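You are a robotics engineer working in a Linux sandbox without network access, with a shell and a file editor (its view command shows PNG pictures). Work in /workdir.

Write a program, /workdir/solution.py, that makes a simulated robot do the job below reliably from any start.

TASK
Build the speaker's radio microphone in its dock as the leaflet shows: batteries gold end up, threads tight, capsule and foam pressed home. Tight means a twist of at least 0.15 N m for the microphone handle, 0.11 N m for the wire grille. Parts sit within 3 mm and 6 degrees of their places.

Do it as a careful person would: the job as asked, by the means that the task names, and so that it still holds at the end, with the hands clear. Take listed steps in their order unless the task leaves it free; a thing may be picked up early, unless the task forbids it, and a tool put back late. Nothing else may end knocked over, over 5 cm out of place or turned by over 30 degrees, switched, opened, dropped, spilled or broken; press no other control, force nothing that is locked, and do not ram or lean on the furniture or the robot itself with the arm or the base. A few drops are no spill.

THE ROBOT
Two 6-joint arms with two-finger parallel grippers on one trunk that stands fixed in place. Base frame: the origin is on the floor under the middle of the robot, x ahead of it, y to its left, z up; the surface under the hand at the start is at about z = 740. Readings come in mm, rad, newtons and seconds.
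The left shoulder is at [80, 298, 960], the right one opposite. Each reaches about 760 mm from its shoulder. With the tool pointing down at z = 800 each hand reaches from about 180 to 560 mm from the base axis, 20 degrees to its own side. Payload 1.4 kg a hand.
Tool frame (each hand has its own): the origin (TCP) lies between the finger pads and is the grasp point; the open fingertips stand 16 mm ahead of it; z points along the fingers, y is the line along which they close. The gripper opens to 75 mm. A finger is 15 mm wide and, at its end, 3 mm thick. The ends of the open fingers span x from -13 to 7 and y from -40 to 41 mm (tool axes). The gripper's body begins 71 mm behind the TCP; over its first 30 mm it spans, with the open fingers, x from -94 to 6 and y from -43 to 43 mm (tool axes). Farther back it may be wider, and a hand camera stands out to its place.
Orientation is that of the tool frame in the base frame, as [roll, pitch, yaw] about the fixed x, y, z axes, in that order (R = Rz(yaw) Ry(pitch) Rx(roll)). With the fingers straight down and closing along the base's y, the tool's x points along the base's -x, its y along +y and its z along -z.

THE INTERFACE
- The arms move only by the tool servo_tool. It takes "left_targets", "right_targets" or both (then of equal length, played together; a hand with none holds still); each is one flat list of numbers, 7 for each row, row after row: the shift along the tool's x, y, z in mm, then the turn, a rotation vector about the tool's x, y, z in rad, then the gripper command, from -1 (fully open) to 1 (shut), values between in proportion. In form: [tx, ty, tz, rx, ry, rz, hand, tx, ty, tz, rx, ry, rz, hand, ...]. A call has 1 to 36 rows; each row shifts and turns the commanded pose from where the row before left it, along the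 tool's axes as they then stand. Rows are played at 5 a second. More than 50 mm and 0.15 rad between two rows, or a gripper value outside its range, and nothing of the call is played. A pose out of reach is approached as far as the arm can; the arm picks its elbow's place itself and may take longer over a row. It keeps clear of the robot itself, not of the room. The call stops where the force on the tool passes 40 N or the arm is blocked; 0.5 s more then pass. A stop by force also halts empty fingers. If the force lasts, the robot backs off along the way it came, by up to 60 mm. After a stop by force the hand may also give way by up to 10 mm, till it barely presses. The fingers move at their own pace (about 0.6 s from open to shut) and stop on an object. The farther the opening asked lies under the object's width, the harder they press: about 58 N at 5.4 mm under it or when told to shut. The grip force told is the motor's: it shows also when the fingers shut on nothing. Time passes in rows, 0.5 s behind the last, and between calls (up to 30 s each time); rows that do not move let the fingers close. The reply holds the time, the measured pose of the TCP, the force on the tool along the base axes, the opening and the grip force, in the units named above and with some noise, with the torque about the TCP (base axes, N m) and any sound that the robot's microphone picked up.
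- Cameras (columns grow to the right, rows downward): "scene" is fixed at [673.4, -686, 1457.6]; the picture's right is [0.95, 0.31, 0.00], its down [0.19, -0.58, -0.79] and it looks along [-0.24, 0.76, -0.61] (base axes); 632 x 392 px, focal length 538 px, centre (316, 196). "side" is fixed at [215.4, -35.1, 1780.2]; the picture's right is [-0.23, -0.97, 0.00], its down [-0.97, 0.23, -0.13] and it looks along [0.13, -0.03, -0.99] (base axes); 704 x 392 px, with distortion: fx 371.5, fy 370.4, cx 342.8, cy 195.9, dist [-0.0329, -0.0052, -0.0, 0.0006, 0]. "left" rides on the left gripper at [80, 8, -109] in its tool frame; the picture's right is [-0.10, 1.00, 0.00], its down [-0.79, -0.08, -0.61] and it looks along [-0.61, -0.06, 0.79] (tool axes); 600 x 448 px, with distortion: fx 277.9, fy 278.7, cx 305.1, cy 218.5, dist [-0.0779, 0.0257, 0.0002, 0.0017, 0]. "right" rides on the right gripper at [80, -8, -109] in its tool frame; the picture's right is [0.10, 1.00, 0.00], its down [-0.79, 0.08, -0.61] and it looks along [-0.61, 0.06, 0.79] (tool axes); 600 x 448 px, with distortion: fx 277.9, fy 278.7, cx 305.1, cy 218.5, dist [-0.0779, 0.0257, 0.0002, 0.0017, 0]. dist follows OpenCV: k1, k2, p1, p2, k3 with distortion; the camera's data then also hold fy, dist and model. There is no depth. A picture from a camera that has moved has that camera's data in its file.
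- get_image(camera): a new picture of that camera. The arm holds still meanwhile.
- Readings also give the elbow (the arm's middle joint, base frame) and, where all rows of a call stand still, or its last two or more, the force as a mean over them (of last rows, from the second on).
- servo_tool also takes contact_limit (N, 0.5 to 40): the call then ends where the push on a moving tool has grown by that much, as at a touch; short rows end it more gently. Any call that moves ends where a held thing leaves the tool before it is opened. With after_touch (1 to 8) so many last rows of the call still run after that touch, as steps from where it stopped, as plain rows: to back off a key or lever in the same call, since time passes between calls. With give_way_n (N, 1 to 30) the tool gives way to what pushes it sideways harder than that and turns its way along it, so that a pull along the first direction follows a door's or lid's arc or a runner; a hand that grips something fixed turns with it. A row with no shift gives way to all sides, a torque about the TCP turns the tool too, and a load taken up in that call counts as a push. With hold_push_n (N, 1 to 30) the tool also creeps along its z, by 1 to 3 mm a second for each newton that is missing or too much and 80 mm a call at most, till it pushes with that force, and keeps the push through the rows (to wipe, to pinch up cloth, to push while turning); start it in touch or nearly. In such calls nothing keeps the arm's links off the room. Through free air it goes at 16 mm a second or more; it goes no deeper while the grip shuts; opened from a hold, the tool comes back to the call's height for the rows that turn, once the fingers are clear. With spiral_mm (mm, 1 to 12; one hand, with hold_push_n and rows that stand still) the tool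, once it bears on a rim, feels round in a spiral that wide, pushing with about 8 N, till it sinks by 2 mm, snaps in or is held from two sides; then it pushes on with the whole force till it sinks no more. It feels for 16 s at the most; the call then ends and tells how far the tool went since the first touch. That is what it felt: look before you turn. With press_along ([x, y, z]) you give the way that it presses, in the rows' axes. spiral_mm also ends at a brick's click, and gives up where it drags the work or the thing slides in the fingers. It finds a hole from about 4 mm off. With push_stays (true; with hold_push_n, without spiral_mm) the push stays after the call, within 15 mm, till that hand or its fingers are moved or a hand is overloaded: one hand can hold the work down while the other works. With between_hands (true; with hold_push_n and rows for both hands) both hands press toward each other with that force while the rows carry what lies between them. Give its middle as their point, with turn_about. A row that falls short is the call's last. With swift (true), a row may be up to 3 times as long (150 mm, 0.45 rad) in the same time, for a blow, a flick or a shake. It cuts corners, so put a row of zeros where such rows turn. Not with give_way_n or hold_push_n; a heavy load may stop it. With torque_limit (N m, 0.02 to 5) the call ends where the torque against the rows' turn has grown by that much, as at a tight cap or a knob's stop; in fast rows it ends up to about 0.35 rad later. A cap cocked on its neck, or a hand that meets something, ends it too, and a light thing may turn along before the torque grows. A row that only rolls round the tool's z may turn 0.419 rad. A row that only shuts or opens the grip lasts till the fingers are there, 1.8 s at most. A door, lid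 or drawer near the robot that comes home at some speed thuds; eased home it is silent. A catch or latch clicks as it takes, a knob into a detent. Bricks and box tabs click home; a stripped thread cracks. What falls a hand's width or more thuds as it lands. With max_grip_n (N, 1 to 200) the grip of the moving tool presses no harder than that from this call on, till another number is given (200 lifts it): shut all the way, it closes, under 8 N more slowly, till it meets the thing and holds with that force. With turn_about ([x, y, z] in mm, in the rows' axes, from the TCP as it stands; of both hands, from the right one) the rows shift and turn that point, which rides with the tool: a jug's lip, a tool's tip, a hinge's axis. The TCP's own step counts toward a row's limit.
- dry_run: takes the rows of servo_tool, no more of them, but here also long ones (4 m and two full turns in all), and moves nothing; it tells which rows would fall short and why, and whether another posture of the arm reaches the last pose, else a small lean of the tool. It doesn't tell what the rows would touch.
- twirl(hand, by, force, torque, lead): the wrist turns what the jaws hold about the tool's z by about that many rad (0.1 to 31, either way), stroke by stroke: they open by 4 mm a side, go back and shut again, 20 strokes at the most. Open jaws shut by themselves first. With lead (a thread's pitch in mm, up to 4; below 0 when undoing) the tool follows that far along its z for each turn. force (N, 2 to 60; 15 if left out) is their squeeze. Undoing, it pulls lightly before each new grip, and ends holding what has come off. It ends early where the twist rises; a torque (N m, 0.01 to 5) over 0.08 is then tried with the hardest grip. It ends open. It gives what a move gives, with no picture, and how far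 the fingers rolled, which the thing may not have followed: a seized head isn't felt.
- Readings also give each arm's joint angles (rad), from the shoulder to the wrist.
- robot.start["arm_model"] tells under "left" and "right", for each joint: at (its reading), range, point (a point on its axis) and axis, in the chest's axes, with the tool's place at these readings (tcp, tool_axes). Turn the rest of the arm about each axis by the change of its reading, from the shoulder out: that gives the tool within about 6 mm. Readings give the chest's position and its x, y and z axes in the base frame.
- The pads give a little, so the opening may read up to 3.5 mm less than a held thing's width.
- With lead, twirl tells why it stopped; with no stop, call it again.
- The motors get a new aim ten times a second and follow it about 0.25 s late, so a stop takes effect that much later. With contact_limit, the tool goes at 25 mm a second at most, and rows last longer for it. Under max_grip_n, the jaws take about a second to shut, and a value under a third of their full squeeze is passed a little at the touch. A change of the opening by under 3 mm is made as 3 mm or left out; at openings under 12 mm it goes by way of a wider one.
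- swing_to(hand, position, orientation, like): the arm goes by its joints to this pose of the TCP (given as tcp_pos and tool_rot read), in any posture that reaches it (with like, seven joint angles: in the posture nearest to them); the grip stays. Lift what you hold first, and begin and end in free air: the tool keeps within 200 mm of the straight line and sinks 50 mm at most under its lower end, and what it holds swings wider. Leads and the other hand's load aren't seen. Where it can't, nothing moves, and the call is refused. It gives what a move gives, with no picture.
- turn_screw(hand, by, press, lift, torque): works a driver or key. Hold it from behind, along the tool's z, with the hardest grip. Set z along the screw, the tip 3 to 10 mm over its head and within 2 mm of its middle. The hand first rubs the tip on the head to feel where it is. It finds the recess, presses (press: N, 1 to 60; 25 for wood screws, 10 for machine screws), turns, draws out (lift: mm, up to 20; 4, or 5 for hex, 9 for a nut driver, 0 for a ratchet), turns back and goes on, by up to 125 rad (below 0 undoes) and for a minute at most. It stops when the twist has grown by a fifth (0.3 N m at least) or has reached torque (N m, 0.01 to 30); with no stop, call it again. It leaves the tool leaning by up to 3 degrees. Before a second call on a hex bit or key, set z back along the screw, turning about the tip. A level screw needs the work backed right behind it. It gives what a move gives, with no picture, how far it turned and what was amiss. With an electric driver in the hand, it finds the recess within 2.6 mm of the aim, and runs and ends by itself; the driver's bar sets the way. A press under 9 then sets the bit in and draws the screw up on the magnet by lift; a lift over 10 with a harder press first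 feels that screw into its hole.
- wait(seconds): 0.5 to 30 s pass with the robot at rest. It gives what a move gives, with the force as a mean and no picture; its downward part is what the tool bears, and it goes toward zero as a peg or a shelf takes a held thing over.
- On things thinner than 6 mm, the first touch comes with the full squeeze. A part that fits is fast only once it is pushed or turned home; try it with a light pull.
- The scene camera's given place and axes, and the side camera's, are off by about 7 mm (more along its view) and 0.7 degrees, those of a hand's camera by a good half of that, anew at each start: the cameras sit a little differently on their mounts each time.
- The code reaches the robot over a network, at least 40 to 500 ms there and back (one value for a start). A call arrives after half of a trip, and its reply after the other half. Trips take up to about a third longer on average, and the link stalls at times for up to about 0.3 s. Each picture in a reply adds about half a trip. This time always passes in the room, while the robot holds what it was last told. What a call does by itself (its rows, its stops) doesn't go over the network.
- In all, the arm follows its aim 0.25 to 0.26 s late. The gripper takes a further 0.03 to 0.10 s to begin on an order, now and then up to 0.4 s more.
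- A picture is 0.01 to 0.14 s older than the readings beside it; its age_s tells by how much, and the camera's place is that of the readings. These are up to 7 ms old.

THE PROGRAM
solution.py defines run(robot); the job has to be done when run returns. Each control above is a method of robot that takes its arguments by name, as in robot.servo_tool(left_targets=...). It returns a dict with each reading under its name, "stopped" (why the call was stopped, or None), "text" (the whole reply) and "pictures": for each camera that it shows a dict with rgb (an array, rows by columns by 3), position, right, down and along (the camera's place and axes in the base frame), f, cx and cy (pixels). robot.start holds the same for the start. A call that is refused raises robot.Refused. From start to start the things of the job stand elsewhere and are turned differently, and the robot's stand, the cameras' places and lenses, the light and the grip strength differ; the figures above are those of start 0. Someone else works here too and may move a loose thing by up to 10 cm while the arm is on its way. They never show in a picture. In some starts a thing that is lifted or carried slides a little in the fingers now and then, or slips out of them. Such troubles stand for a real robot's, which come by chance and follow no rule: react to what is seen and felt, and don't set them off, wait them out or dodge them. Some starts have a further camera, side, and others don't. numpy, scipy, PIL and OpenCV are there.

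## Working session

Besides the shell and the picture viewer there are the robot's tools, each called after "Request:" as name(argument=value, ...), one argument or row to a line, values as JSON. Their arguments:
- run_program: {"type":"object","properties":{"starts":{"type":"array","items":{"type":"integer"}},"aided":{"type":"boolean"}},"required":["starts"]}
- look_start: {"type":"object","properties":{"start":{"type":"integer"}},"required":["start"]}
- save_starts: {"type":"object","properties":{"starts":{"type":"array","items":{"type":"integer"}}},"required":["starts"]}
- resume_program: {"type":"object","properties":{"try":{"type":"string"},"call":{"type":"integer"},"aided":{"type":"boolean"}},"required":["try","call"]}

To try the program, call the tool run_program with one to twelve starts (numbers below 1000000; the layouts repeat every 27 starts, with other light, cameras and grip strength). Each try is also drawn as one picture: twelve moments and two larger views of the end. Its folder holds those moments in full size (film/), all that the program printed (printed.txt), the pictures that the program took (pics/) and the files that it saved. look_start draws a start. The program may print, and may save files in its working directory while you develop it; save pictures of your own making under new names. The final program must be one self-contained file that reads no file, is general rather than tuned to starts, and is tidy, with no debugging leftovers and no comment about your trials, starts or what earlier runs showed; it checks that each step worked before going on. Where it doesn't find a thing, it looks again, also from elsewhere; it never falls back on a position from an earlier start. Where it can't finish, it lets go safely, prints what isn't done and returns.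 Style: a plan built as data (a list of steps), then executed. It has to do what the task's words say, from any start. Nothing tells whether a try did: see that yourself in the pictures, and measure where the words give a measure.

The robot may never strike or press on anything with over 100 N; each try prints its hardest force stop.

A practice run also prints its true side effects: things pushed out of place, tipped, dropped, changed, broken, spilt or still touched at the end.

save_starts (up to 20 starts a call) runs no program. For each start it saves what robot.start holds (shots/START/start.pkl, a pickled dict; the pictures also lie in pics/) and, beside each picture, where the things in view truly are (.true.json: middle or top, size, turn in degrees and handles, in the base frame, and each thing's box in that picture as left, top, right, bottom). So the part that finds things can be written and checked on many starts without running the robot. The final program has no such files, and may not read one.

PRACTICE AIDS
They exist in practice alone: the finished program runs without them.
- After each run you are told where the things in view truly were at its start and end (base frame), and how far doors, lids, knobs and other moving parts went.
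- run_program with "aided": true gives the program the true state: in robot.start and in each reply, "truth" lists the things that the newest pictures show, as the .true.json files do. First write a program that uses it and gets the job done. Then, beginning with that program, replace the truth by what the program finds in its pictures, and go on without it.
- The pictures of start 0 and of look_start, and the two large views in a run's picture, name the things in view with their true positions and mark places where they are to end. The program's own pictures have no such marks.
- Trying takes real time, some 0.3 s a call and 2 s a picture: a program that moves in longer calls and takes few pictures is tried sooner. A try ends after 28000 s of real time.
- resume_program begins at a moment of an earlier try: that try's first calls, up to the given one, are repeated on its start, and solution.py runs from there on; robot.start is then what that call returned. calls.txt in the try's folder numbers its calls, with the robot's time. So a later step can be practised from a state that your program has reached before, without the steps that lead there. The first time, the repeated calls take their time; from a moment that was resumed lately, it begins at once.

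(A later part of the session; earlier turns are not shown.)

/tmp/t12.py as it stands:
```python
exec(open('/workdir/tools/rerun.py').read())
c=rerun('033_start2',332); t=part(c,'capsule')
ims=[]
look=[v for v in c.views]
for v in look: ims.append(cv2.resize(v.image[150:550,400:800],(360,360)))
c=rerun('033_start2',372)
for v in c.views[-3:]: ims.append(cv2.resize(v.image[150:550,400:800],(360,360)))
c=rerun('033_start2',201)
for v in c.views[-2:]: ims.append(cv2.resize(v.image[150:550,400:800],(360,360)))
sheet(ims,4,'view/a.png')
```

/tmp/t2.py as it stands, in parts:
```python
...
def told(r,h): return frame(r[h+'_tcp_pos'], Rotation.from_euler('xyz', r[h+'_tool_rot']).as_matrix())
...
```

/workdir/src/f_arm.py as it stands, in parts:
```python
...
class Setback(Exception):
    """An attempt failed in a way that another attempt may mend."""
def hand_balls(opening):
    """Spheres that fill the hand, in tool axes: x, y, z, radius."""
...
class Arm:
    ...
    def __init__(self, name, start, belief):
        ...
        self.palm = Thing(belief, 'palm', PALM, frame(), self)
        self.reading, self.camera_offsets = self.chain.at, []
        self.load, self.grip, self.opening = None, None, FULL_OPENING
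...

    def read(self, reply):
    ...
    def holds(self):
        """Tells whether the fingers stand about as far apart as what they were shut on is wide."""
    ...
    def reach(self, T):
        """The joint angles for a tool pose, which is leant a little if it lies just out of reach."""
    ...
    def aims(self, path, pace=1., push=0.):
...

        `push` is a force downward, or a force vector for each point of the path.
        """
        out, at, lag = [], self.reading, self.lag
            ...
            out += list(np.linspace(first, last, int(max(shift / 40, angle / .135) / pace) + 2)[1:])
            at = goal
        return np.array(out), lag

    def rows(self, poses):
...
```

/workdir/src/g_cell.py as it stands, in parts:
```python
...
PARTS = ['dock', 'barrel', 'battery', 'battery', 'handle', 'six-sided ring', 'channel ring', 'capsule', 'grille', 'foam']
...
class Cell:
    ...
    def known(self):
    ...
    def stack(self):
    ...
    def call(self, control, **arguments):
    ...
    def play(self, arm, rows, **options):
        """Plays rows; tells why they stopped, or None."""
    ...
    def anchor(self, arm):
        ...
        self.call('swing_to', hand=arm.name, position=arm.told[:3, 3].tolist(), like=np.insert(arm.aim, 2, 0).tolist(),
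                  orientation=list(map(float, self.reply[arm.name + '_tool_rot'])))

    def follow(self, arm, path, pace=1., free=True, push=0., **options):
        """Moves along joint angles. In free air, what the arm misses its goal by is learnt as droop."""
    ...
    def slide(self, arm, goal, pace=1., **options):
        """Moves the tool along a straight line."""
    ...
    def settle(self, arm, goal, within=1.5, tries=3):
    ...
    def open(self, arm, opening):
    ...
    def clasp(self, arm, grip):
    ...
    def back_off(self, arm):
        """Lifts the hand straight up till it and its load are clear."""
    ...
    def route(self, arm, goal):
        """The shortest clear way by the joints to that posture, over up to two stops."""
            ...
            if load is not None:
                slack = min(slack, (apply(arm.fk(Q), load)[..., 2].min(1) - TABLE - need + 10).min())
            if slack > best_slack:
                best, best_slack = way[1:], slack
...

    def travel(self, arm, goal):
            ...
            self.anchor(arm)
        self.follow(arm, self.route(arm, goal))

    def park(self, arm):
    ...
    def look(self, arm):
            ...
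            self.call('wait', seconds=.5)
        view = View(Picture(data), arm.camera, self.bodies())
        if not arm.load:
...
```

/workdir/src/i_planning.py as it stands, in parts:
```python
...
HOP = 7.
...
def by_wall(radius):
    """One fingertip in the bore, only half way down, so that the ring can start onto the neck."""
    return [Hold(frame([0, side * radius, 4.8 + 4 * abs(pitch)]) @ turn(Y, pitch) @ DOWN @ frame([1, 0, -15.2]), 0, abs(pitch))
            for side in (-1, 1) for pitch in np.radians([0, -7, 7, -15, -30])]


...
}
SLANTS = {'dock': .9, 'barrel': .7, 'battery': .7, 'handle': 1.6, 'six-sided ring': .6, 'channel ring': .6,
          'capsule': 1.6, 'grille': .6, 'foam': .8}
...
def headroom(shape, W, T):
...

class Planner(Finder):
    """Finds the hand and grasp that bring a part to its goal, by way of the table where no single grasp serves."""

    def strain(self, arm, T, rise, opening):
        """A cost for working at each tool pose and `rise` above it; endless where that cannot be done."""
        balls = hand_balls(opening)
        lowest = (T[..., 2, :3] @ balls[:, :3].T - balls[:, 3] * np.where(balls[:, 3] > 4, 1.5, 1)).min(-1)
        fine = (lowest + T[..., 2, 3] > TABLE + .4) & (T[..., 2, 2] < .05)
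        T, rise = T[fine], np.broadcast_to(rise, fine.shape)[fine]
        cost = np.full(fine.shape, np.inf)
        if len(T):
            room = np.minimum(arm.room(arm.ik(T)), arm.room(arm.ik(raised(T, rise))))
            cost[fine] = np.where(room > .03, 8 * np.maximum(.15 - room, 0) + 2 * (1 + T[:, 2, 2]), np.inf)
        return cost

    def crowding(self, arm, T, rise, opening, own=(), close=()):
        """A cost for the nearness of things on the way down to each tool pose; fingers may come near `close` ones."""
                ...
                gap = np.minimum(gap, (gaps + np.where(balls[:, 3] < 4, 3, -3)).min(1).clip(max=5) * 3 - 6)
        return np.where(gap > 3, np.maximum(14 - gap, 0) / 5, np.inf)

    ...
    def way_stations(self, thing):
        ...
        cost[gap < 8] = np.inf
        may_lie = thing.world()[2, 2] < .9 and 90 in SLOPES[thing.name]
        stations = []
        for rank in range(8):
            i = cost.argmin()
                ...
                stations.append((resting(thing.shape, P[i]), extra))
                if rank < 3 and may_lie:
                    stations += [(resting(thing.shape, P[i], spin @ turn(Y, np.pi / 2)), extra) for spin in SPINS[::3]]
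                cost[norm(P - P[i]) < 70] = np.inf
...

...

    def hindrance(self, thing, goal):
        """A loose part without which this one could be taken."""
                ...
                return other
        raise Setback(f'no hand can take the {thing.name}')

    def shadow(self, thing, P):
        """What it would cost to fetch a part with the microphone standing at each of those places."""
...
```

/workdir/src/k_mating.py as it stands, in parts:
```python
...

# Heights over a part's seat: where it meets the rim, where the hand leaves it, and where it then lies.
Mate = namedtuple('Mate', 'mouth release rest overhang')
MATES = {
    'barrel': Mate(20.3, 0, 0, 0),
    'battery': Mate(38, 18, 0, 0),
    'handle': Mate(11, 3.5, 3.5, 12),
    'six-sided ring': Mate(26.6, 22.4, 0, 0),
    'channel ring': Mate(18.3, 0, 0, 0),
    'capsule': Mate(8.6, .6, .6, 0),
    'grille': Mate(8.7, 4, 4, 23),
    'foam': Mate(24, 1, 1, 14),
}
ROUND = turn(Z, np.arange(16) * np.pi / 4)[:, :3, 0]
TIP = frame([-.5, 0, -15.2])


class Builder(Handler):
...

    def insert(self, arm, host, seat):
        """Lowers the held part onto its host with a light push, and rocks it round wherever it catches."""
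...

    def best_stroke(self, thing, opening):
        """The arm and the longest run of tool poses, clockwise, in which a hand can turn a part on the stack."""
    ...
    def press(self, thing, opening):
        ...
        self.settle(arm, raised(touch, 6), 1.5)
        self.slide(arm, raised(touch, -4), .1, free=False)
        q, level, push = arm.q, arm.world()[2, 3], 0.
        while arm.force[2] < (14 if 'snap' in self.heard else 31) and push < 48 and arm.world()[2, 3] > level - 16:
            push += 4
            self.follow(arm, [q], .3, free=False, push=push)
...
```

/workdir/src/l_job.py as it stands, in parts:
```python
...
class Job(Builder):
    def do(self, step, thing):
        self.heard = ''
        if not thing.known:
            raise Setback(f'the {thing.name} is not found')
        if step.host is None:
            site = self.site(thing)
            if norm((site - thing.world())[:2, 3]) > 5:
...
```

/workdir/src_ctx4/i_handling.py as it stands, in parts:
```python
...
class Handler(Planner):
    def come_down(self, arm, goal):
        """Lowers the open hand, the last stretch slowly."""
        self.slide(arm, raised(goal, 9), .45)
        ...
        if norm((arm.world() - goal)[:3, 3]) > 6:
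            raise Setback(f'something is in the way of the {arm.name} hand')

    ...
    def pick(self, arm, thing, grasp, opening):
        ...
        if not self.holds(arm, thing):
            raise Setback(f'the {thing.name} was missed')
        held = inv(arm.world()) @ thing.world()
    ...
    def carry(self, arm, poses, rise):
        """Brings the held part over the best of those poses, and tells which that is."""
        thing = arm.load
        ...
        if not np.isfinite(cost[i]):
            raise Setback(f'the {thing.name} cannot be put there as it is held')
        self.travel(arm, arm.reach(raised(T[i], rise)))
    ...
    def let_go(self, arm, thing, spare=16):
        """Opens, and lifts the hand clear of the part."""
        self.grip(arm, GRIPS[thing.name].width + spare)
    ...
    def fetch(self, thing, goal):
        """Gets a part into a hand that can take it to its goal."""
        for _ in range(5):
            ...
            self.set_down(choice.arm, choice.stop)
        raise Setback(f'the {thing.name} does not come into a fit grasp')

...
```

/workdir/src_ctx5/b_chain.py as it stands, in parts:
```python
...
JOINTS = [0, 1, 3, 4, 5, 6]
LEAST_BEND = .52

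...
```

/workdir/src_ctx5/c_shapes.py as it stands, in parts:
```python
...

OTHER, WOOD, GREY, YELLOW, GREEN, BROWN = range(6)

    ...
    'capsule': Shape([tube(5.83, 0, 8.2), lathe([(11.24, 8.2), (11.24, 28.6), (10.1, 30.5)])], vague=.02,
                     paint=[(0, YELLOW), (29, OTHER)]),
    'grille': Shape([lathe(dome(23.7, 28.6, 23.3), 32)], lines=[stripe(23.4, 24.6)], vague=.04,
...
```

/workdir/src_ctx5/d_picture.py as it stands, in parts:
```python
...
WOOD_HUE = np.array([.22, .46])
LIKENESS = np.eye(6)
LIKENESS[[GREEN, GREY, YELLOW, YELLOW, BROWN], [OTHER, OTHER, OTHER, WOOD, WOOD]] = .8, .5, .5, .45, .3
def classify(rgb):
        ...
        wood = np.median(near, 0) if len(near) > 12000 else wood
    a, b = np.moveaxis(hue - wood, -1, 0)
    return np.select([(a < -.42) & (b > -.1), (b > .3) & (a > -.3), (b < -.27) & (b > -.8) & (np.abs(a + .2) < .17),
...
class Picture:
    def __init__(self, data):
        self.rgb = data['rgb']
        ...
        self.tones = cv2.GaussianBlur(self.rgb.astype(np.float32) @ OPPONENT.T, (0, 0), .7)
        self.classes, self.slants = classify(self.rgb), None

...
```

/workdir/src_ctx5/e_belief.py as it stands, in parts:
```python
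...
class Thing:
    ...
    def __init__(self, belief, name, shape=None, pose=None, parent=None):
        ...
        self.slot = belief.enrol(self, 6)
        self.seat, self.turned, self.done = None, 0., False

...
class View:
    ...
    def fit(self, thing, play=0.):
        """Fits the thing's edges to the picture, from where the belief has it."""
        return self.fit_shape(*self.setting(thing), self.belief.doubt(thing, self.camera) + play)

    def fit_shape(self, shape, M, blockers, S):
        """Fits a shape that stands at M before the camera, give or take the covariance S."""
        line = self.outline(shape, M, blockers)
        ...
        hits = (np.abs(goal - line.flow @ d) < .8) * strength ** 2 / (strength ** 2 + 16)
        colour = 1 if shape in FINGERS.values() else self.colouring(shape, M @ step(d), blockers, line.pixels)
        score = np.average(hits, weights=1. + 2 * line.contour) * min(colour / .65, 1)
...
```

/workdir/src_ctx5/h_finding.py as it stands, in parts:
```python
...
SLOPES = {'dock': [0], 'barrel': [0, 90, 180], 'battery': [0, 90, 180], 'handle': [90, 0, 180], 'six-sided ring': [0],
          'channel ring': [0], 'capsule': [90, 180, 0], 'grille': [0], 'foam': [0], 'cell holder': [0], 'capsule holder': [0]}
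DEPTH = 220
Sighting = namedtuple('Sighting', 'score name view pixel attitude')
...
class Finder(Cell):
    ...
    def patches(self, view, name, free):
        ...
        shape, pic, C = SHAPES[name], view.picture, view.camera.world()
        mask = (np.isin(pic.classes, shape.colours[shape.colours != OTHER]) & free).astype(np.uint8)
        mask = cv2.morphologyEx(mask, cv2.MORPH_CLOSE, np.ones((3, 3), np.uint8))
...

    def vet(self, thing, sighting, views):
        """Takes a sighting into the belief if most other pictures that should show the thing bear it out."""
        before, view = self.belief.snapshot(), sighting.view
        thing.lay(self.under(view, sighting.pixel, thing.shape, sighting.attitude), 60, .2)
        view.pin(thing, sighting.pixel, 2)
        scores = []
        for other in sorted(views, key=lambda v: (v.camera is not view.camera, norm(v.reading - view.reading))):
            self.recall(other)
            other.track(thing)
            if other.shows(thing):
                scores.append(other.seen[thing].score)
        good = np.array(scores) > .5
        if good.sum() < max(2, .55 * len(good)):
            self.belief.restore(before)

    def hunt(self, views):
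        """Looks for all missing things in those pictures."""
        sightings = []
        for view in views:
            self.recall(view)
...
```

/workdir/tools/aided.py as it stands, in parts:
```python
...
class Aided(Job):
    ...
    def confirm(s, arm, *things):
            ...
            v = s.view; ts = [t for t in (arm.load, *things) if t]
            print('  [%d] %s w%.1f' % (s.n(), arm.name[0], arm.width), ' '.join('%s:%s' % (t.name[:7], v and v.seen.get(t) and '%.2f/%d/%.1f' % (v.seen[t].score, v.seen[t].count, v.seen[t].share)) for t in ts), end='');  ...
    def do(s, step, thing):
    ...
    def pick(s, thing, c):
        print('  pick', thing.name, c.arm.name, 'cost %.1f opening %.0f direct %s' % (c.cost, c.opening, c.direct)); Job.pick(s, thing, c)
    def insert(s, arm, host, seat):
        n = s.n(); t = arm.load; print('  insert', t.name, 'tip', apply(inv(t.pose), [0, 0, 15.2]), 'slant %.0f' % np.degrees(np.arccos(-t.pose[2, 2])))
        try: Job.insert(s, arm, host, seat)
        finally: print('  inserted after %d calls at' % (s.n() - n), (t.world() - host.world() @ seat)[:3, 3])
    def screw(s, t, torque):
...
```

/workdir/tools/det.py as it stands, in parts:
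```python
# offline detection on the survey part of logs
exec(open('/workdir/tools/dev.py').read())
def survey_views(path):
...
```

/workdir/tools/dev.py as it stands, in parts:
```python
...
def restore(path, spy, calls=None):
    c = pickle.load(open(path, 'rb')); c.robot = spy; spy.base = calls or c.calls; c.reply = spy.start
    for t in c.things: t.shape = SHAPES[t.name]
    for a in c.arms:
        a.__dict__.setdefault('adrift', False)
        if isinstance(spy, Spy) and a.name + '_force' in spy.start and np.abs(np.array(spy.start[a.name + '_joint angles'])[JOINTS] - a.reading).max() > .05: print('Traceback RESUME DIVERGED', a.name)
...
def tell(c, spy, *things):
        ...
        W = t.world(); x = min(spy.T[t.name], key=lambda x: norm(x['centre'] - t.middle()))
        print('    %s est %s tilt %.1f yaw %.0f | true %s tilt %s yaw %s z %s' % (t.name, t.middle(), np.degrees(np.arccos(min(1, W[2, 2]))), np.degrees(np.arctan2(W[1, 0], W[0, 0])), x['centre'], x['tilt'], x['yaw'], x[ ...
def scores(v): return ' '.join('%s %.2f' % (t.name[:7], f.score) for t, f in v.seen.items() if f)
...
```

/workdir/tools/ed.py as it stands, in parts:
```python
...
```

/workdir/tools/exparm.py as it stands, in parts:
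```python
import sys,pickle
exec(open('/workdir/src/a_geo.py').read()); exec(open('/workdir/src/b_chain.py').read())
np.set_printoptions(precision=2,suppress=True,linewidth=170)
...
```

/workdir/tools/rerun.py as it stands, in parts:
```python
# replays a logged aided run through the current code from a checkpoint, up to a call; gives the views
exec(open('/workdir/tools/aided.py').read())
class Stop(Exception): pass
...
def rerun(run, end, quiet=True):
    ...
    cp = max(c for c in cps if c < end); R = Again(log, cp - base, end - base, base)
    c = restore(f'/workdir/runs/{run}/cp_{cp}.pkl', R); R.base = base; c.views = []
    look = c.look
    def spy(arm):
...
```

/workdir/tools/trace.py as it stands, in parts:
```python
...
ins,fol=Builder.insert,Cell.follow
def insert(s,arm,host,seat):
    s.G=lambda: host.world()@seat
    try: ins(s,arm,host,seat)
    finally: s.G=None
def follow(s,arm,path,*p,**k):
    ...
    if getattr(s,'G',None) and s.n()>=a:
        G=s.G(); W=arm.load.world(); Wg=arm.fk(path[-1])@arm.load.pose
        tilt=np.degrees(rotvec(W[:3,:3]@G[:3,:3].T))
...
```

View /workdir/view/a.png

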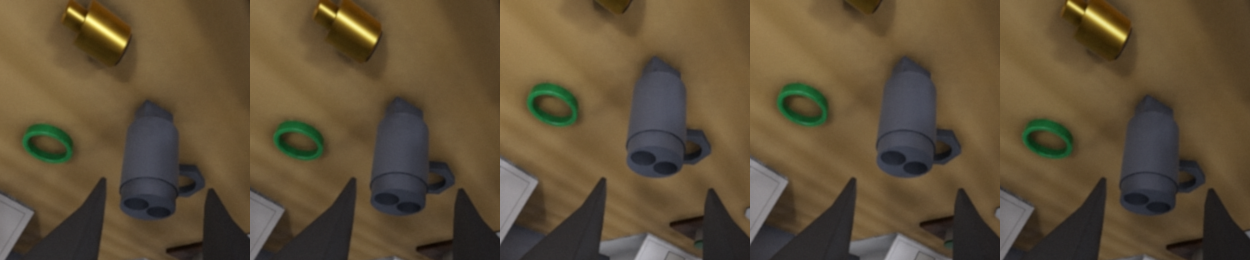

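```bash
cd /workdir && rm -f view/a.png && python3 - <<'E'
exec(open('tools/ed.py').read())
sub('tools/rerun.py',"R.base = base; c.views = []","R.base = base; c.views = []\n    c.reply = next(r for _, _, r in log[cp - base::-1] if 'left_force' in r)")
sub('src/g_cell.py',"orientation=list(map(float, self.reply[arm.name + '_tool_rot'])))","orientation=Rotation.from_matrix(arm.told[:3, :3]).as_euler('xyz').tolist())")
E
python3 /tmp/t12.py
```

```text
(no output)
```

View /workdir/view/a.png

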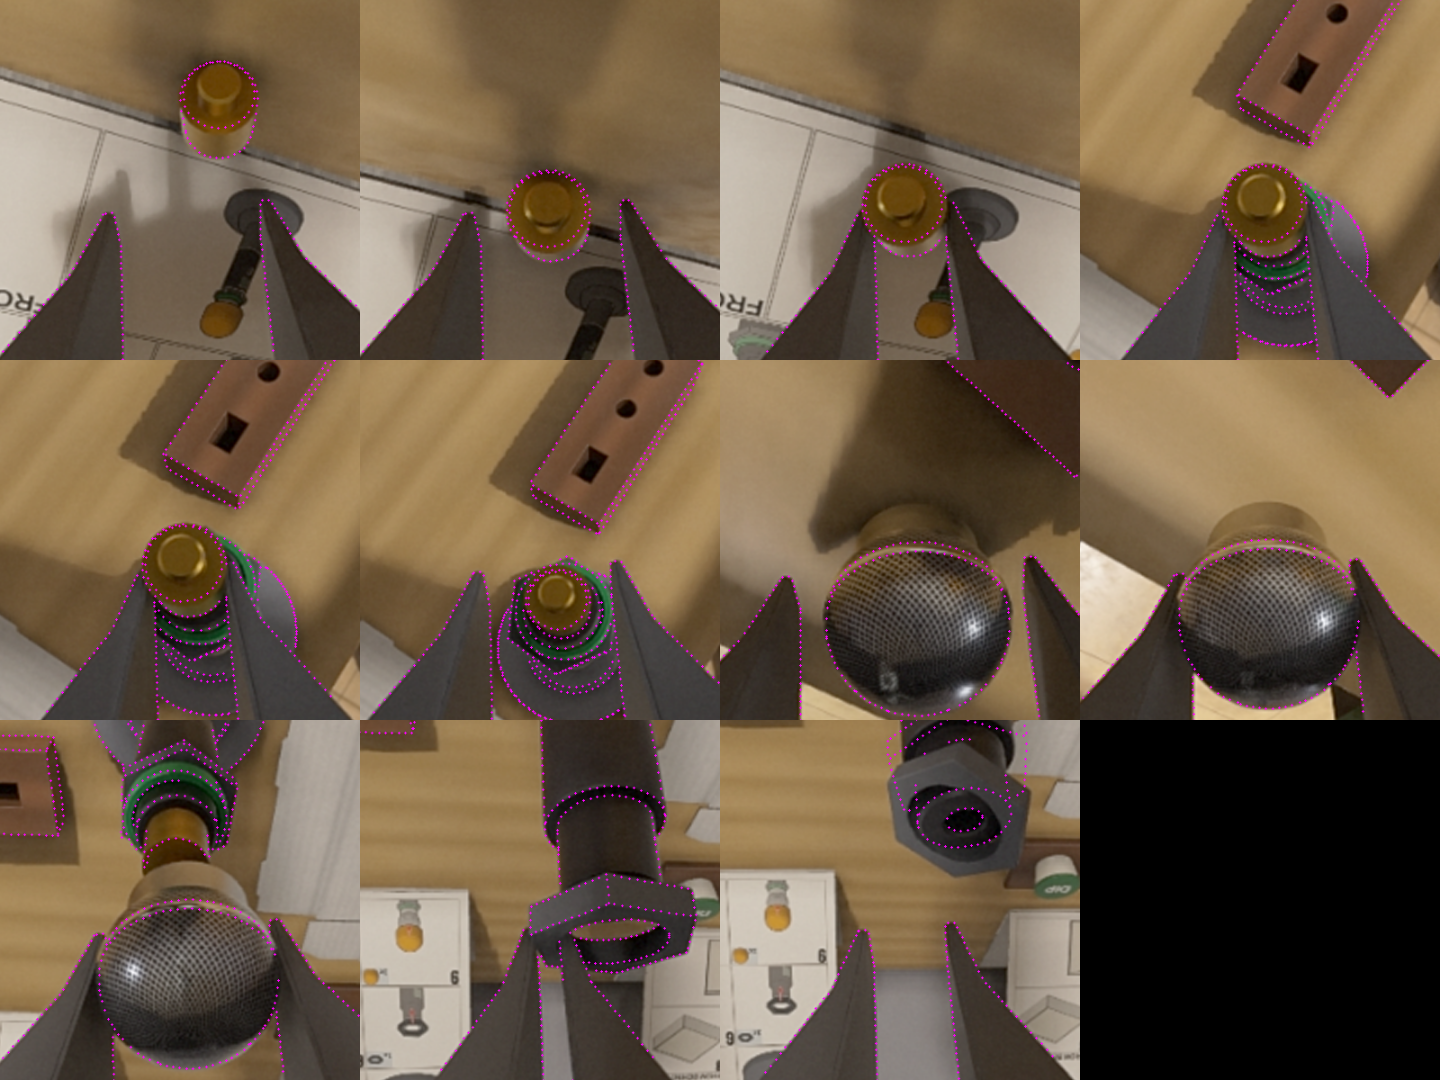

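```bash
cd /workdir
cat > /tmp/e2.py <<'E'
exec(open('tools/ed.py').read())
# colours
sub('src/c_shapes.py',"OTHER, WOOD, GREY, YELLOW, GREEN, BROWN = range(6)","OTHER, WOOD, GREY, YELLOW, GREEN, BROWN, BLACK = range(7)")
sub('src/c_shapes.py',"paint=[(0, YELLOW), (29, OTHER)]","paint=[(0, YELLOW), (29, OTHER), (30.45, BLACK)]")
between('src/d_picture.py',"LIKENESS = np.eye(6)","    a, b = np.moveaxis",'''LIKENESS = np.eye(7)
LIKENESS[[GREEN, GREY, YELLOW, YELLOW, BROWN], [OTHER, OTHER, OTHER, WOOD, WOOD]] = .8, .5, .5, .45, .3
LIKENESS[BLACK, [OTHER, GREY, WOOD, BROWN]] = 1, 1, .6, .6


def classify(rgb, woods):
    """Each pixel's colour class, judged by log(red / green) and log(green / blue) against those of the table.

    `woods` collects the table's hue in this camera's pictures, and stands in where a picture does not show the table.
    """
    light = np.log(cv2.GaussianBlur(rgb.astype(np.float32), (0, 0), .8) + 8)
    hue, wood = light[..., :2] - light[..., 1:], WOOD_HUE
    for radius in (.25, .15, .1):
        near = hue[norm((hue - wood) * [1.5, 1]) < radius]
        wood = np.median(near, 0) if len(near) > 12000 else wood
    woods.append(wood)
    if len(woods) > 4 and norm(wood - np.median(woods, 0)) > .1:
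        wood = np.median(woods, 0)
''')
sub('src/d_picture.py',"def __init__(self, data):","def __init__(self, data, woods):")
sub('src/d_picture.py',"classify(self.rgb), None","classify(self.rgb, woods), None")
sub('src/f_arm.py',"self.reading, self.camera_offsets = self.chain.at, []","self.reading, self.camera_offsets, self.woods = self.chain.at, [], []")
sub('src/g_cell.py',"Picture(data)","Picture(data, arm.woods)")
sub('src/e_belief.py',"""        return self.fit_shape(*self.setting(thing), self.belief.doubt(thing, self.camera) + play)

    def fit_shape(self, shape, M, blockers, S):
        \"\"\"Fits a shape that stands at M before the camera, give or take the covariance S.\"\"\"""","""        doubt = self.belief.doubt(thing, self.camera) + play
        return self.fit_shape(*self.setting(thing), doubt, by_colour=thing.parent is None or thing.stacked)

    def fit_shape(self, shape, M, blockers, S, by_colour=True):
        \"\"\"Fits a shape that stands at M before the camera, give or take the covariance S.\"\"\"""")
sub('src/e_belief.py',"colour = 1 if shape in FINGERS.values() else self.colouring(shape, M @ step(d), blockers, line.pixels)","colour = self.colouring(shape, M @ step(d), blockers, line.pixels) if by_colour else 1")
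sub('src/h_finding.py',"shape.colours[shape.colours != OTHER]","shape.colours[shape.colours != OTHER][:2]")
# end for end
between('src/h_finding.py',"    def vet(self","    def hunt(self",'''    def vet(self, thing, sighting, views):
        """Takes a sighting into the belief, whichever way round fits better, if most pictures bear it out."""
        before, view = self.belief.snapshot(), sighting.view
        best, best_score = before, 0
        for attitude in (sighting.attitude, sighting.attitude @ DOWN)[:1 + (thing.name in REVERSIBLE)]:
            self.belief.restore(before)
            thing.lay(self.under(view, sighting.pixel, thing.shape, attitude), 60, .2)
            view.pin(thing, sighting.pixel, 2)
            scores = []
            for other in sorted(views, key=lambda v: (v.camera is not view.camera, norm(v.reading - view.reading))):
                self.recall(other)
                other.track(thing)
                if other.shows(thing):
                    scores.append(other.seen[thing].score)
            if np.sum(np.array(scores) > .5) >= max(2, .55 * len(scores)) and np.mean(scores) > best_score:
                best, best_score = self.belief.snapshot(), np.mean(scores)
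        self.belief.restore(best)

''')
sub('src/h_finding.py',"DEPTH = 220","REVERSIBLE = ['barrel', 'battery', 'handle', 'capsule']\nDEPTH = 220")
# time to come to rest
sub('src/f_arm.py',"""            at = goal
        return np.array(out), lag""","""            at = goal
        creep = int(min(1.2 / (at[2] - STRAIGHT) ** 2 - .8, 12))
        return np.array(out + out[-1:] * creep), lag""")
sub('src/f_arm.py',"""        `push` is a force downward, or a force vector for each point of the path.
""","""        `push` is a force downward, or a force vector for each point of the path. The straighter the elbow, the
        longer the arm creeps on, so the last aim is held for that long.
""")
sub('src/b_chain.py',"LEAST_BEND = .52","STRAIGHT, LEAST_BEND = .24, .52")
sub('tools/dev.py',"a.__dict__.setdefault('adrift', False)","a.__dict__.setdefault('adrift', False); a.__dict__.setdefault('woods', [])")
E
python3 /tmp/e2.py; cat tools/det.py
```

```text
# offline detection on the survey part of logs
exec(open('/workdir/tools/dev.py').read())
def survey_views(path):
    R=Replay(path+'/log.pkl'); c=Finder(R); views=[]; truth=[]
    for i,(n,k,r) in enumerate(R.log[1:],1):
        truth+=r.get('truth') or []
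        if n=='get_image':
            R.i=i-1; a=c.arms[k['camera']=='right']
            if i+1<len(R.log) and R.log[i+1][0]=='wait': continue
            a.has_crept=lambda d:False; views.append(c.look(a))
            if len(views)==12: break
        else:
            c.reply=r
            for a in c.arms: a.read(r)
    return c,views,truth
if __name__=='__main__':
  for path in sys.argv[1:]:
    c,views,truth=survey_views(path); t0=time.process_time(); log=[]
    vet=c.vet
    def spy(thing,s,views):
        vet(thing,s,views); log.append('%s%.2f%s'%(thing.name[:3] if 'hold' not in thing.name else 'H'+thing.name[:2],s.score,'' if thing.pose is not None else '!'))
    c.vet=spy
    c.hunt(views); log.append('|'); c.hunt(views); c.measure_field(views); bad=[]; errs=[]
    for t in c.things:
        if t.pose is None: bad.append(t.name+' missing'); continue
        T=min((tpose(x) for x in truth if LONG.get(x['name'])==t.name),key=lambda T:norm(apply(T,t.shape.middle)-t.middle()))
        e=t.middle()-apply(T,t.shape.middle); errs.append(e); D=inv(T)@t.world(); tilt=np.degrees(np.arccos(min(D[2,2],1))); f=t.shape.folds
        yaw=f and (np.degrees(np.arctan2(D[1,0],D[0,0]))+180/f)%(360/f)-180/f
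        if norm(e-np.median(errs,0))>4 or tilt>4 or abs(yaw)>4: bad.append('%s %s t%.0f y%.0f'%(t.name,e,tilt,yaw))
    h=c.things[-2].pose[:2,3] if c.things[-2].pose is not None else 0
    print(path[5:],'%.0fs'%(time.process_time()-t0),' '.join(log),'off',np.median(errs,0)[:2],'field',(c.low-h).round(),(c.high-h).round(),bad or '',flush=True)
```

```bash
cd /workdir && cat > /tmp/e3.py <<'E'
exec(open('tools/ed.py').read())
sub('src/h_finding.py',"shape.colours[shape.colours != OTHER][:2]","shape.colours[shape.colours != OTHER]")
sub('src/h_finding.py',"'grille': [0], 'foam': [0],","'grille': [0, 79], 'foam': [0, 90],")
sub('src/e_belief.py',"self.seat, self.turned, self.done = None, 0., False","self.seat, self.turned, self.snapped, self.done = None, 0., False, False")
sub('tools/dev.py',"    for t in c.things: t.shape = SHAPES[t.name]","    for t in c.things: t.shape = SHAPES[t.name]; t.__dict__.setdefault('snapped', False)")
# soft margins
between('src/i_planning.py',"    def strain(self","    def crowding(",'''    def strain(self, arm, T, rise, opening):
        """A cost for working at each tool pose and `rise` above it; endless where that cannot be done."""
        fine = (sunk(T, opening) <= 0) & (T[..., 2, 2] < .05)
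        T, rise = T[fine], np.broadcast_to(rise, fine.shape)[fine]
        cost = np.full(fine.shape, np.inf)
        if len(T):
            room = np.minimum(arm.room(arm.ik(T)), arm.room(arm.ik(raised(T, rise))))
            tight = 8 * np.maximum(.15 - room, 0) + 300 * np.maximum(.045 - room, 0)
            cost[fine] = np.where(room > .006, tight + 2 * (1 + T[:, 2, 2]), np.inf)
        return cost

''')
sub('src/i_planning.py',"return np.where(gap > 3, np.maximum(14 - gap, 0) / 5, np.inf)","return np.where(gap > 0, np.maximum(14 - gap, 0) / 5 + 3 * np.maximum(4 - gap, 0), np.inf)")
sub('src/i_planning.py',"class Planner(Finder):",'''def sunk(T, opening):
    """How far the hand would reach into the table at each tool pose."""
    balls = hand_balls(opening)
    lowest = (T[..., 2, :3] @ balls[:, :3].T - balls[:, 3] * np.where(balls[:, 3] > 4, 1.5, 1)).min(-1)
    return TABLE + .4 - lowest - T[..., 2, 3]


class Planner(Finder):''')
sub('src/i_planning.py',"""        may_lie = thing.world()[2, 2] < .9 and 90 in SLOPES[thing.name]
""","")
sub('src/i_planning.py',"""                if rank < 3 and may_lie:
                    stations += [(resting(thing.shape, P[i], spin @ turn(Y, np.pi / 2)), extra) for spin in SPINS[::3]]""",
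"""                if rank < 3 and 90 in SLOPES[thing.name]:
                    stations += [(resting(thing.shape, P[i], spin @ turn(Y, np.pi / 2)), extra + 1 + 9 * upright)
                                 for spin in SPINS[::3]]""")
sub('src/i_planning.py',"        stations = []\n        for rank","        stations, upright = [], thing.world()[2, 2] > .9\n        for rank")
between('src/i_planning.py',"    def hindrance(","    def shadow(",'''    def hindrance(self, thing, goal, cost):
        """A loose part without which this one could be taken at a much lower cost."""
        loose = [t for t in self.known() if t.name in PARTS[1:] and t is not thing and not t.parent]
        for other in sorted(loose, key=lambda t: norm(t.middle() - thing.middle()))[:3]:
            pose, other.pose = other.pose, None
            freed = self.choose(thing, goal)[0].cost
            other.pose = pose
            if freed + HOP + 3 < cost and self.choose(other)[0].cost < 10:
                return other
        return None

''')
sub('src/i_planning.py',"'six-sided ring': .6, 'channel","'six-sided ring': .3, 'channel")
sub('src/i_planning.py',"np.radians([0, -7, 7, -15, -30])","np.radians([0, -7, 7, -15])")
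sub('src/i_planning.py',"4.8 + 4 * abs(pitch)","4.6 + 3 * abs(pitch)")
sub('src/g_cell.py',"""                slack = min(slack, (apply(arm.fk(Q), load)[..., 2].min(1) - TABLE - need + 10).min())
""","""                L = apply(arm.fk(Q), load)
                overhang = self.low[0] - 15 - L[..., 0].mean(1).min()
                slack = min(slack, (L[..., 2].min(1) - TABLE - need + 10).min(), -min(overhang / 10, 10))
""")
sub('src/g_cell.py',"self.follow(arm, self.route(arm, goal))","self.follow(arm, self.route(arm, goal), .45 if arm.load else 1)")
E
python3 /tmp/e3.py; cat > src/j_handling.py <<'E'
# ---------------------------------------------------------------- picking and placing

class Handler(Planner):
    def refit(self, view, thing):
        """Seeks a held part that has slid or swung in the fingers."""
        pose, tries = thing.pose, []
        for swing in np.radians(np.arange(-60, 61, 12)):
            thing.pose = turn(Y, swing) @ pose
            fit = view.fit(thing, 6 * thing.play())
            tries.append((fit.score * fit.share ** .2 - .15 * abs(swing) if fit else 0, thing.pose))
        score, moved = max(tries, key=lambda t: t[0])
        thing.pose = pose
        if score > max(view.seen[thing].score + .1, .45):
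            thing.pose = moved
            thing.loosen(6 * thing.play())
            view.track(thing)

    def confirm(self, arm, *things):
        """Takes a picture, and makes sure that those things and the load are where the belief has them."""
        for _ in range(2):
            if arm.load and not arm.holds():
                raise Setback(f'the {arm.load.name} has slipped out')
            view = self.look(arm)
            if view.shows(arm.load, .15) and view.seen[arm.load].score < .45:
                self.refit(view, arm.load)
            astray = [t for t in (arm.load, *things) if view.shows(t, .3) and view.seen[t].score < .35]
            if not astray:
                return view
            self.call('wait', seconds=1)
        raise Setback(f'the {astray[0].name} is not where it should be')

    def locate(self, arm, thing):
        """Looks at a part till it stands still, and takes it to lie the other way round if it shows better so."""
        for _ in range(4):
            before = thing.middle()
            view = self.confirm(arm, thing)
            if norm(thing.middle() - before) < 4:
                break
        if thing.name in REVERSIBLE and not thing.parent and view.shows(thing):
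            belief, score = self.belief.snapshot(), view.seen[thing].score
            thing.lay(thing.pose @ turn(Y, np.pi, thing.shape.middle), 6, .15)
            view.track(thing)
            if not view.shows(thing) or view.seen[thing].score < score + .12:
                self.belief.restore(belief)

    def come_down(self, arm, goal):
        """Lowers the open hand, the last stretch slowly."""
        self.slide(arm, raised(goal, 9), .45)
        self.slide(arm, goal, .15)
        self.settle(arm, goal, 3, 3)
        if norm((arm.world() - goal)[:3, 3]) > 6:
            raise Setback(f'something is in the way of the {arm.name} hand')

    def pick(self, thing, choice):
        """Takes a part up; tells whether it still lay as the grasp was chosen for."""
        arm, planned = choice.arm, thing.world() @ choice.grasp
        self.park(self.other(arm))
        arm.opening = choice.opening
        rise = headroom(thing.shape, thing.world(), planned)
        self.travel(arm, arm.reach(raised(planned, rise)))
        self.locate(arm, thing)
        if norm(unstep(inv(planned) @ thing.world() @ choice.grasp) * [1, 1, 1, 40, 40, 40]) > 12:
            return False
        self.settle(arm, raised(thing.world() @ choice.grasp, rise), 4, 2)
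        self.come_down(arm, thing.world() @ choice.grasp)
        self.confirm(arm, thing)
        goal = thing.world() @ choice.grasp
        self.settle(arm, goal, choice.grip.leeway, 4)
        self.clasp(arm, choice.grip)
        if not arm.holds():
            raise Setback(f'the {thing.name} was missed')
        held = inv(arm.world()) @ thing.world()
        axis, middle = held[:3, 2], apply(held, thing.shape.middle)
        squared = unit(axis * ([0, 1, 0] if abs(axis[1]) > .7 else [1, 0, 1]))
        aside = apply(inv(choice.grasp), thing.shape.middle)[1]
        thing.put(arm, frame((aside - middle[1]) * Y) @ turn(np.cross(axis, squared), 1., middle) @ held,
                  [1, .3 + abs(aside) / 25, .8, .01 + abs(aside) / 400, .025, .03], frame(middle))
        arm.load, thing.seat = thing, None
        self.slide(arm, raised(goal, rise), .5)
        self.settle(arm, raised(goal, rise), 6, 2)
        self.confirm(arm)
        return True

    def carry(self, arm, poses, rise, cost=0):
        """Brings the held part over the best of those poses, and tells which that is."""
        thing = arm.load
        T = poses @ inv(thing.pose)
        drop = np.clip(sunk(T, arm.width + 8) + .01, 0, 6)
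        rises = np.maximum(headroom(thing.shape, poses, T), rise)
        cost = cost + drop + self.workable(arm, raised(T, drop), rises - drop, arm.width + 8, [thing], self.stack())
        cost += .3 * np.abs(np.nan_to_num(arm.ik(T)[:, 5]))
        i = cost.argmin()
        if not np.isfinite(cost[i]):
            raise Setback(f'the {thing.name} cannot be put there as it is held')
        self.travel(arm, arm.reach(raised(T[i], rise)))
        return i

    def let_go(self, arm, thing, spare=16):
        """Opens, and lifts the hand clear of the part."""
        self.open(arm, arm.grip.width + spare if arm.grip else arm.opening)
        arm.load = None
        self.slide(arm, raised(arm.world(), headroom(thing.shape, thing.world(), arm.world())), .45)

    def set_down(self, arm, stations, blind=False):
        """Puts the held part on the table at the best of those poses, each given with a cost."""
        thing = arm.load
        poses = np.concatenate([pose @ SPINS for pose, _ in stations])
        pose = poses[self.carry(arm, poses, 40, np.repeat([cost for _, cost in stations], len(SPINS)))]
        if not blind:
            self.confirm(arm)
        goal = pose @ inv(thing.pose)
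        self.slide(arm, raised(goal, 8), .45)
        self.settle(arm, raised(goal, 8), 3, 1)
        self.slide(arm, raised(goal, -2.5), .12, free=False)
        self.follow(arm, [arm.q], free=False, push=WEIGHTS.get(thing.name, 0) + .5)
        thing.lay(pose, 3, .06)
        self.let_go(arm, thing)
        self.confirm(arm, thing)

    def fetch(self, thing, goal):
        """Gets a part into a hand that can take it to its goal."""
        for _ in range(8):
            part, (choice, stations) = thing, self.choose(thing, goal)
            if choice.cost > 2.5 * HOP and (other := self.hindrance(thing, goal, choice.cost)):
                part, (choice, stations) = other, self.choose(other)
            if not choice.arm:
                raise Setback(f'no hand can take the {thing.name}')
            if self.pick(part, choice):
                if choice.direct:
                    return choice.arm
                self.set_down(choice.arm, stations)
        raise Setback(f'the {thing.name} does not come into a fit grasp')

    def free_hand(self, arm, blind):
        """Sets down what the hand still holds, in a steady pose if it can, opens it and lifts it clear."""
        thing = arm.load
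        if thing and (not arm.holds() or 'left the tool' in str(self.reply.get('stopped'))):
            thing.pose = thing.parent = arm.load = None
        if arm.grip and not arm.load:
            self.open(arm, arm.width + 14)
        self.back_off(arm)
        if arm.load:
            stations, hanging = self.way_stations(thing), SPINS[::6] @ DOWN @ frame(R=thing.pose[:3, :3])
            anyhow = [(resting(thing.shape, pose[:3, 3], attitude), cost + 40)
                      for pose, cost in stations if pose[2, 2] > .9 for attitude in hanging]
            self.set_down(arm, stations + anyhow, blind)
E
cat > /tmp/e4.py <<'E'
exec(open('tools/ed.py').read())
between('src/k_mating.py',"    def insert(self","    def best_stroke(",'''    def insert(self, arm, mate, seat, held):
        """Lowers a part with a light push, and rocks it round wherever it catches.

        `seat` tells the part's goal in the room and `held` its pose in the hand, as the newest pictures have them.
        """
        def tool(level, lean=np.zeros(3)):
            return raised(seat() @ frame(R=rot(lean)), level) @ inv(held())

        def height():
            return (arm.world() @ held() - seat())[2, 3]

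        def sink(level):
            path = [arm.reach(tool(h)) for h in (level + 2, level, level)]
            self.follow(arm, path, .2, free=False, push=np.outer([0, 0, -push], Z))

        def rock(angle):
            leans = [*angle * ROUND, np.zeros(3)]
            self.follow(arm, [arm.reach(tool(height() - 1, lean)) for lean in leans], .5, free=False, push=push)

        if mate.overhang:
            self.line_up(arm, lambda: tool(mate.mouth + mate.overhang + 6))
        for attempt in range(6):
            self.line_up(arm, lambda: tool(mate.mouth + 5))
            level, stalls, push = mate.mouth - 1, 0, mate.push + .4 * attempt
            sink(level)
            while stalls < 2 and height() > mate.release + 1.5:
                before = height()
                if before > level - 2:
                    rock(.09 if before > mate.mouth - 6 else .025)
                level = max(height() - 7, mate.release)
                if height() > mate.release + 1.5:
                    sink(level)
                stalls = 0 if height() < before - 2 else stalls + 1
            if height() < min(mate.release + 3.5, mate.mouth - 2.2):
                return
            self.jostle()
        raise Setback('the part does not go in')

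    def place(self, thing, host, seat):
        """Takes a part to its seat on the host and leaves it there."""
        mate = MATES[thing.name]
        rise = mate.mouth + mate.overhang + 18 - mate.release
        arm = self.fetch(thing, Goal(raised(host.world() @ seat, mate.release), rise))
        if thing.name == 'six-sided ring' and apply(inv(thing.pose), [[-6, 0, 15.2], [6.6, 0, 15.2]])[:, 2].min() < 2.5:
            raise Setback('a fingertip reaches too far into the ring')
        seats = seat @ (SPINS[::12] if thing.name == 'barrel' else SPINS)
        seat = seats[self.carry(arm, raised(host.world() @ seats, mate.release), rise)]
        self.confirm(arm, self.things[0])
        self.heard = ''
        self.insert(arm, mate, lambda: host.world() @ seat, lambda: thing.pose)
        self.follow(arm, [arm.q], free=False, push=WEIGHTS.get(thing.name, 0) + .5)
        thing.seat, thing.turned, thing.snapped = seat, 0., 'snap' in self.heard
        thing.put(host, raised(seat, mate.rest), [.3, .3, .6, .008, .008, .1])
        self.jostle()
        self.let_go(arm, thing, 8 if thing.name == 'battery' else 14)
        if thing.name.endswith('ring'):
            view = self.look(arm)
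            if not view.shows(thing, .2) or view.seen[thing].score < .5:
                self.tamp(arm, thing)
        self.confirm(arm, thing)

    def tamp(self, arm, thing):
        """Strokes a ring that hangs on the neck down to its seat, with a fingertip on either side."""
        held = inv(frame(thing.shape.height * Z, (inv(thing.world()) @ arm.world())[:3, :3]) @ TIP)
        arm.opening = 36
        self.insert(arm, TAMPING, thing.world, lambda: held)
        self.slide(arm, raised(arm.world(), 45), .45)

''')
between('src/k_mating.py',"# Heights over","ROUND =",'''# Heights over a part's seat: where it meets the rim, where the hand leaves it, and where it then lies.
# `overhang` is how far something stands up beyond the rim, and `push` the force that the part is lowered with.
Mate = namedtuple('Mate', 'mouth release rest overhang push', defaults=[0, 1.5])
MATES = {
    'barrel': Mate(20.3, 0, 0),
    'battery': Mate(38, 18, 0),
    'handle': Mate(11, 3.5, 3.5, 12, 2),
    'six-sided ring': Mate(26.6, 22.4, 0),
    'channel ring': Mate(18.3, 0, 0),
    'capsule': Mate(8.6, .6, .6),
    'grille': Mate(8.7, 4, 4, 23),
    'foam': Mate(24, 1, 1, 14),
}
TAMPING = Mate(29, 0, 0, 0, 2)
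''')
between('src/k_mating.py',"        q, level, push = arm.q",None,'''        q, level, push, self.heard = arm.q, arm.world()[2, 3], 0., ''
        proud = level - touch[2, 3]
        while arm.force[2] < (14 if thing.snapped else 34) and push < 52 and arm.world()[2, 3] > level - 16:
            push += 4 if arm.force[2] < 26 else 2
            self.follow(arm, [q], .3, free=False, push=push)
            thing.snapped |= 'snap' in self.heard
        pressed = thing.snapped or (arm.force[2] >= 34 and proud < 3)
        self.follow(arm, [q], .5, free=False)
        thing.put(thing.parent, thing.seat, [.3, .3, .5, .006, .006, .1])
        self.jostle()
        self.slide(arm, raised(touch, 30), .45)
        if not pressed:
            raise Setback(f'the {thing.name} did not take the push')
        self.confirm(arm, thing)
''')
sub('src/k_mating.py',"""        self.slide(arm, raised(touch, -4), .1, free=False)
        q, level, push, self.heard = arm.q, arm.world()[2, 3], 0., ''
        proud = level - touch[2, 3]
""","""        self.heard = ''
        self.slide(arm, raised(touch, -4), .1, free=False)
        q, level, push = arm.q, arm.world()[2, 3], 0.
        proud = level - touch[2, 3]
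""")
sub('src/l_job.py',"""        self.heard = ''
        if not thing.known:""","""        if any(arm.load for arm in self.arms):
            raise Setback('a hand is still full')
        if not thing.known:""")
sub('tools/aided.py',"""    def insert(s, arm, host, seat):
        n = s.n(); t = arm.load; print('  insert', t.name, 'tip', apply(inv(t.pose), [0, 0, 15.2]), 'slant %.0f' % np.degrees(np.arccos(-t.pose[2, 2])))
        try: Job.insert(s, arm, host, seat)
        finally: print('  inserted after %d calls at' % (s.n() - n), (t.world() - host.world() @ seat)[:3, 3])""",
"""    def insert(s, arm, mate, seat, held):
        n = s.n(); print('  insert', arm.load and arm.load.name, 'tip', apply(inv(held()), [0, 0, 15.2]), 'slant %.0f' % np.degrees(np.arccos(-held()[2, 2])))
        try: Job.insert(s, arm, mate, seat, held)
        finally: print('  inserted after %s%d calls at' % ('' if arm.load else 'T', s.n() - n), (arm.world() @ held() - seat())[:3, 3])""")
sub('tools/aided.py',"c.direct)); Job.pick(s, thing, c)","c.direct)); return Job.pick(s, thing, c)")
sub('tools/aided.py',"; tell(s, s.robot, ts[0]) if ts[0].name in s.robot.T else print()","; tell(s, s.robot, ts[0]) if ts and ts[0].name in s.robot.T else print()")
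sub('tools/trace.py',"""def insert(s,arm,host,seat):
    s.G=lambda: host.world()@seat
    try: ins(s,arm,host,seat)""","""def insert(s,arm,mate,seat,held):
    s.G,s.H=seat,held
    try: ins(s,arm,mate,seat,held)""")
sub('tools/trace.py',"W=arm.load.world(); Wg=arm.fk(path[-1])@arm.load.pose","W=arm.world()@s.H(); Wg=arm.fk(path[-1])@s.H()")
sub('tools/dev.py',"print('    %s est %s tilt %.1f yaw %.0f | true %s tilt %s yaw %s z %s' % (t.name, t.middle(),","print(' est %s t%.1f y%.0f | %s t%s y%s z%s' % (t.middle(),")
E
python3 /tmp/e4.py; python3 tools/det.py runs/033_start{1,2,3,6} runs/025_start{0,4} 2>&1 | cut -c1-330
cat > /tmp/t13.py <<'E'
exec(open('/workdir/tools/rerun.py').read())
import glob
f=sorted(glob.glob('runs/033_start6/cp_*'),key=lambda f:int(f.split('_')[-1][:-4]))[-1]
c=pickle.load(open(f,'rb'))
for t in c.things: t.shape=SHAPES[t.name]
h=part(c,'handle'); print(h.middle(),h.pose[:3,2],part(c,'cell holder').middle(),part(c,'cell holder').shape.gap(apply(inv(part(c,'cell holder').pose)@h.pose,h.shape.skin)).min())
g=Goal(raised(part(c,'barrel').world(),69),40)
ch,st=c.choose(h,g); print(ch.cost,ch.direct,ch.opening,ch.arm and (h.pose@ch.grasp)[:3])
E
python3 /tmp/t13.py
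```

```text
033_start1 37s cha0.93 foa0.91 bat0.90 gri0.89 six0.89 bat0.89 han0.87 Hca0.86 bar0.81 cap0.80 doc0.77 Hce0.74 | off [-5.2  5.7] field [-100. -452.] [227. 220.] 
033_start2 41s bat0.95 foa0.95 six0.93 bat0.91 cha0.91 Hca0.90 gri0.86 Hce0.86 han0.85 doc0.85 bar0.82 cap0.79 | off [-9.5  2.2] field [ -72. -454.] [205. 224.] 
033_start3 34s foa0.91 bat0.88 six0.87 cap0.87 Hca0.83 bat0.81 Hce0.81 doc0.79 bar0.75 cha0.74 han0.72 gri0.72 | off [-18.9  -1. ] field [ -91. -452.] [247. 220.] 
033_start6 38s foa0.92 six0.91 Hca0.89 cap0.89 gri0.88 bar0.88 bat0.84! bat0.84 han0.82 doc0.80 cha0.78 bat0.77 Hce0.67 | off [-0.8 -6.1] field [ -85. -450.] [250. 222.] 
025_start0 40s cha0.95 foa0.95 six0.91 bat0.90 cap0.90 bat0.88 Hca0.88 gri0.84 bar0.80 doc0.79 han0.57! han0.56! han0.55 Hce0.53 | off [-12.2  -6.6] field [ -94. -452.] [197. 220.] 
025_start4 31s gri0.95 cap0.93 cha0.92 foa0.92 bat0.90 six0.90 bat0.90 Hca0.88 han0.83 bar0.81 doc0.80 Hce0.59 | off [-4.   0.4] field [ -83. -453.] [278. 219.] 
[499.3 160.5 759.1] [-0.1 -1.   0. ] [446.5 154.9 752.4] 0.9548596754469045
inf False None None
```

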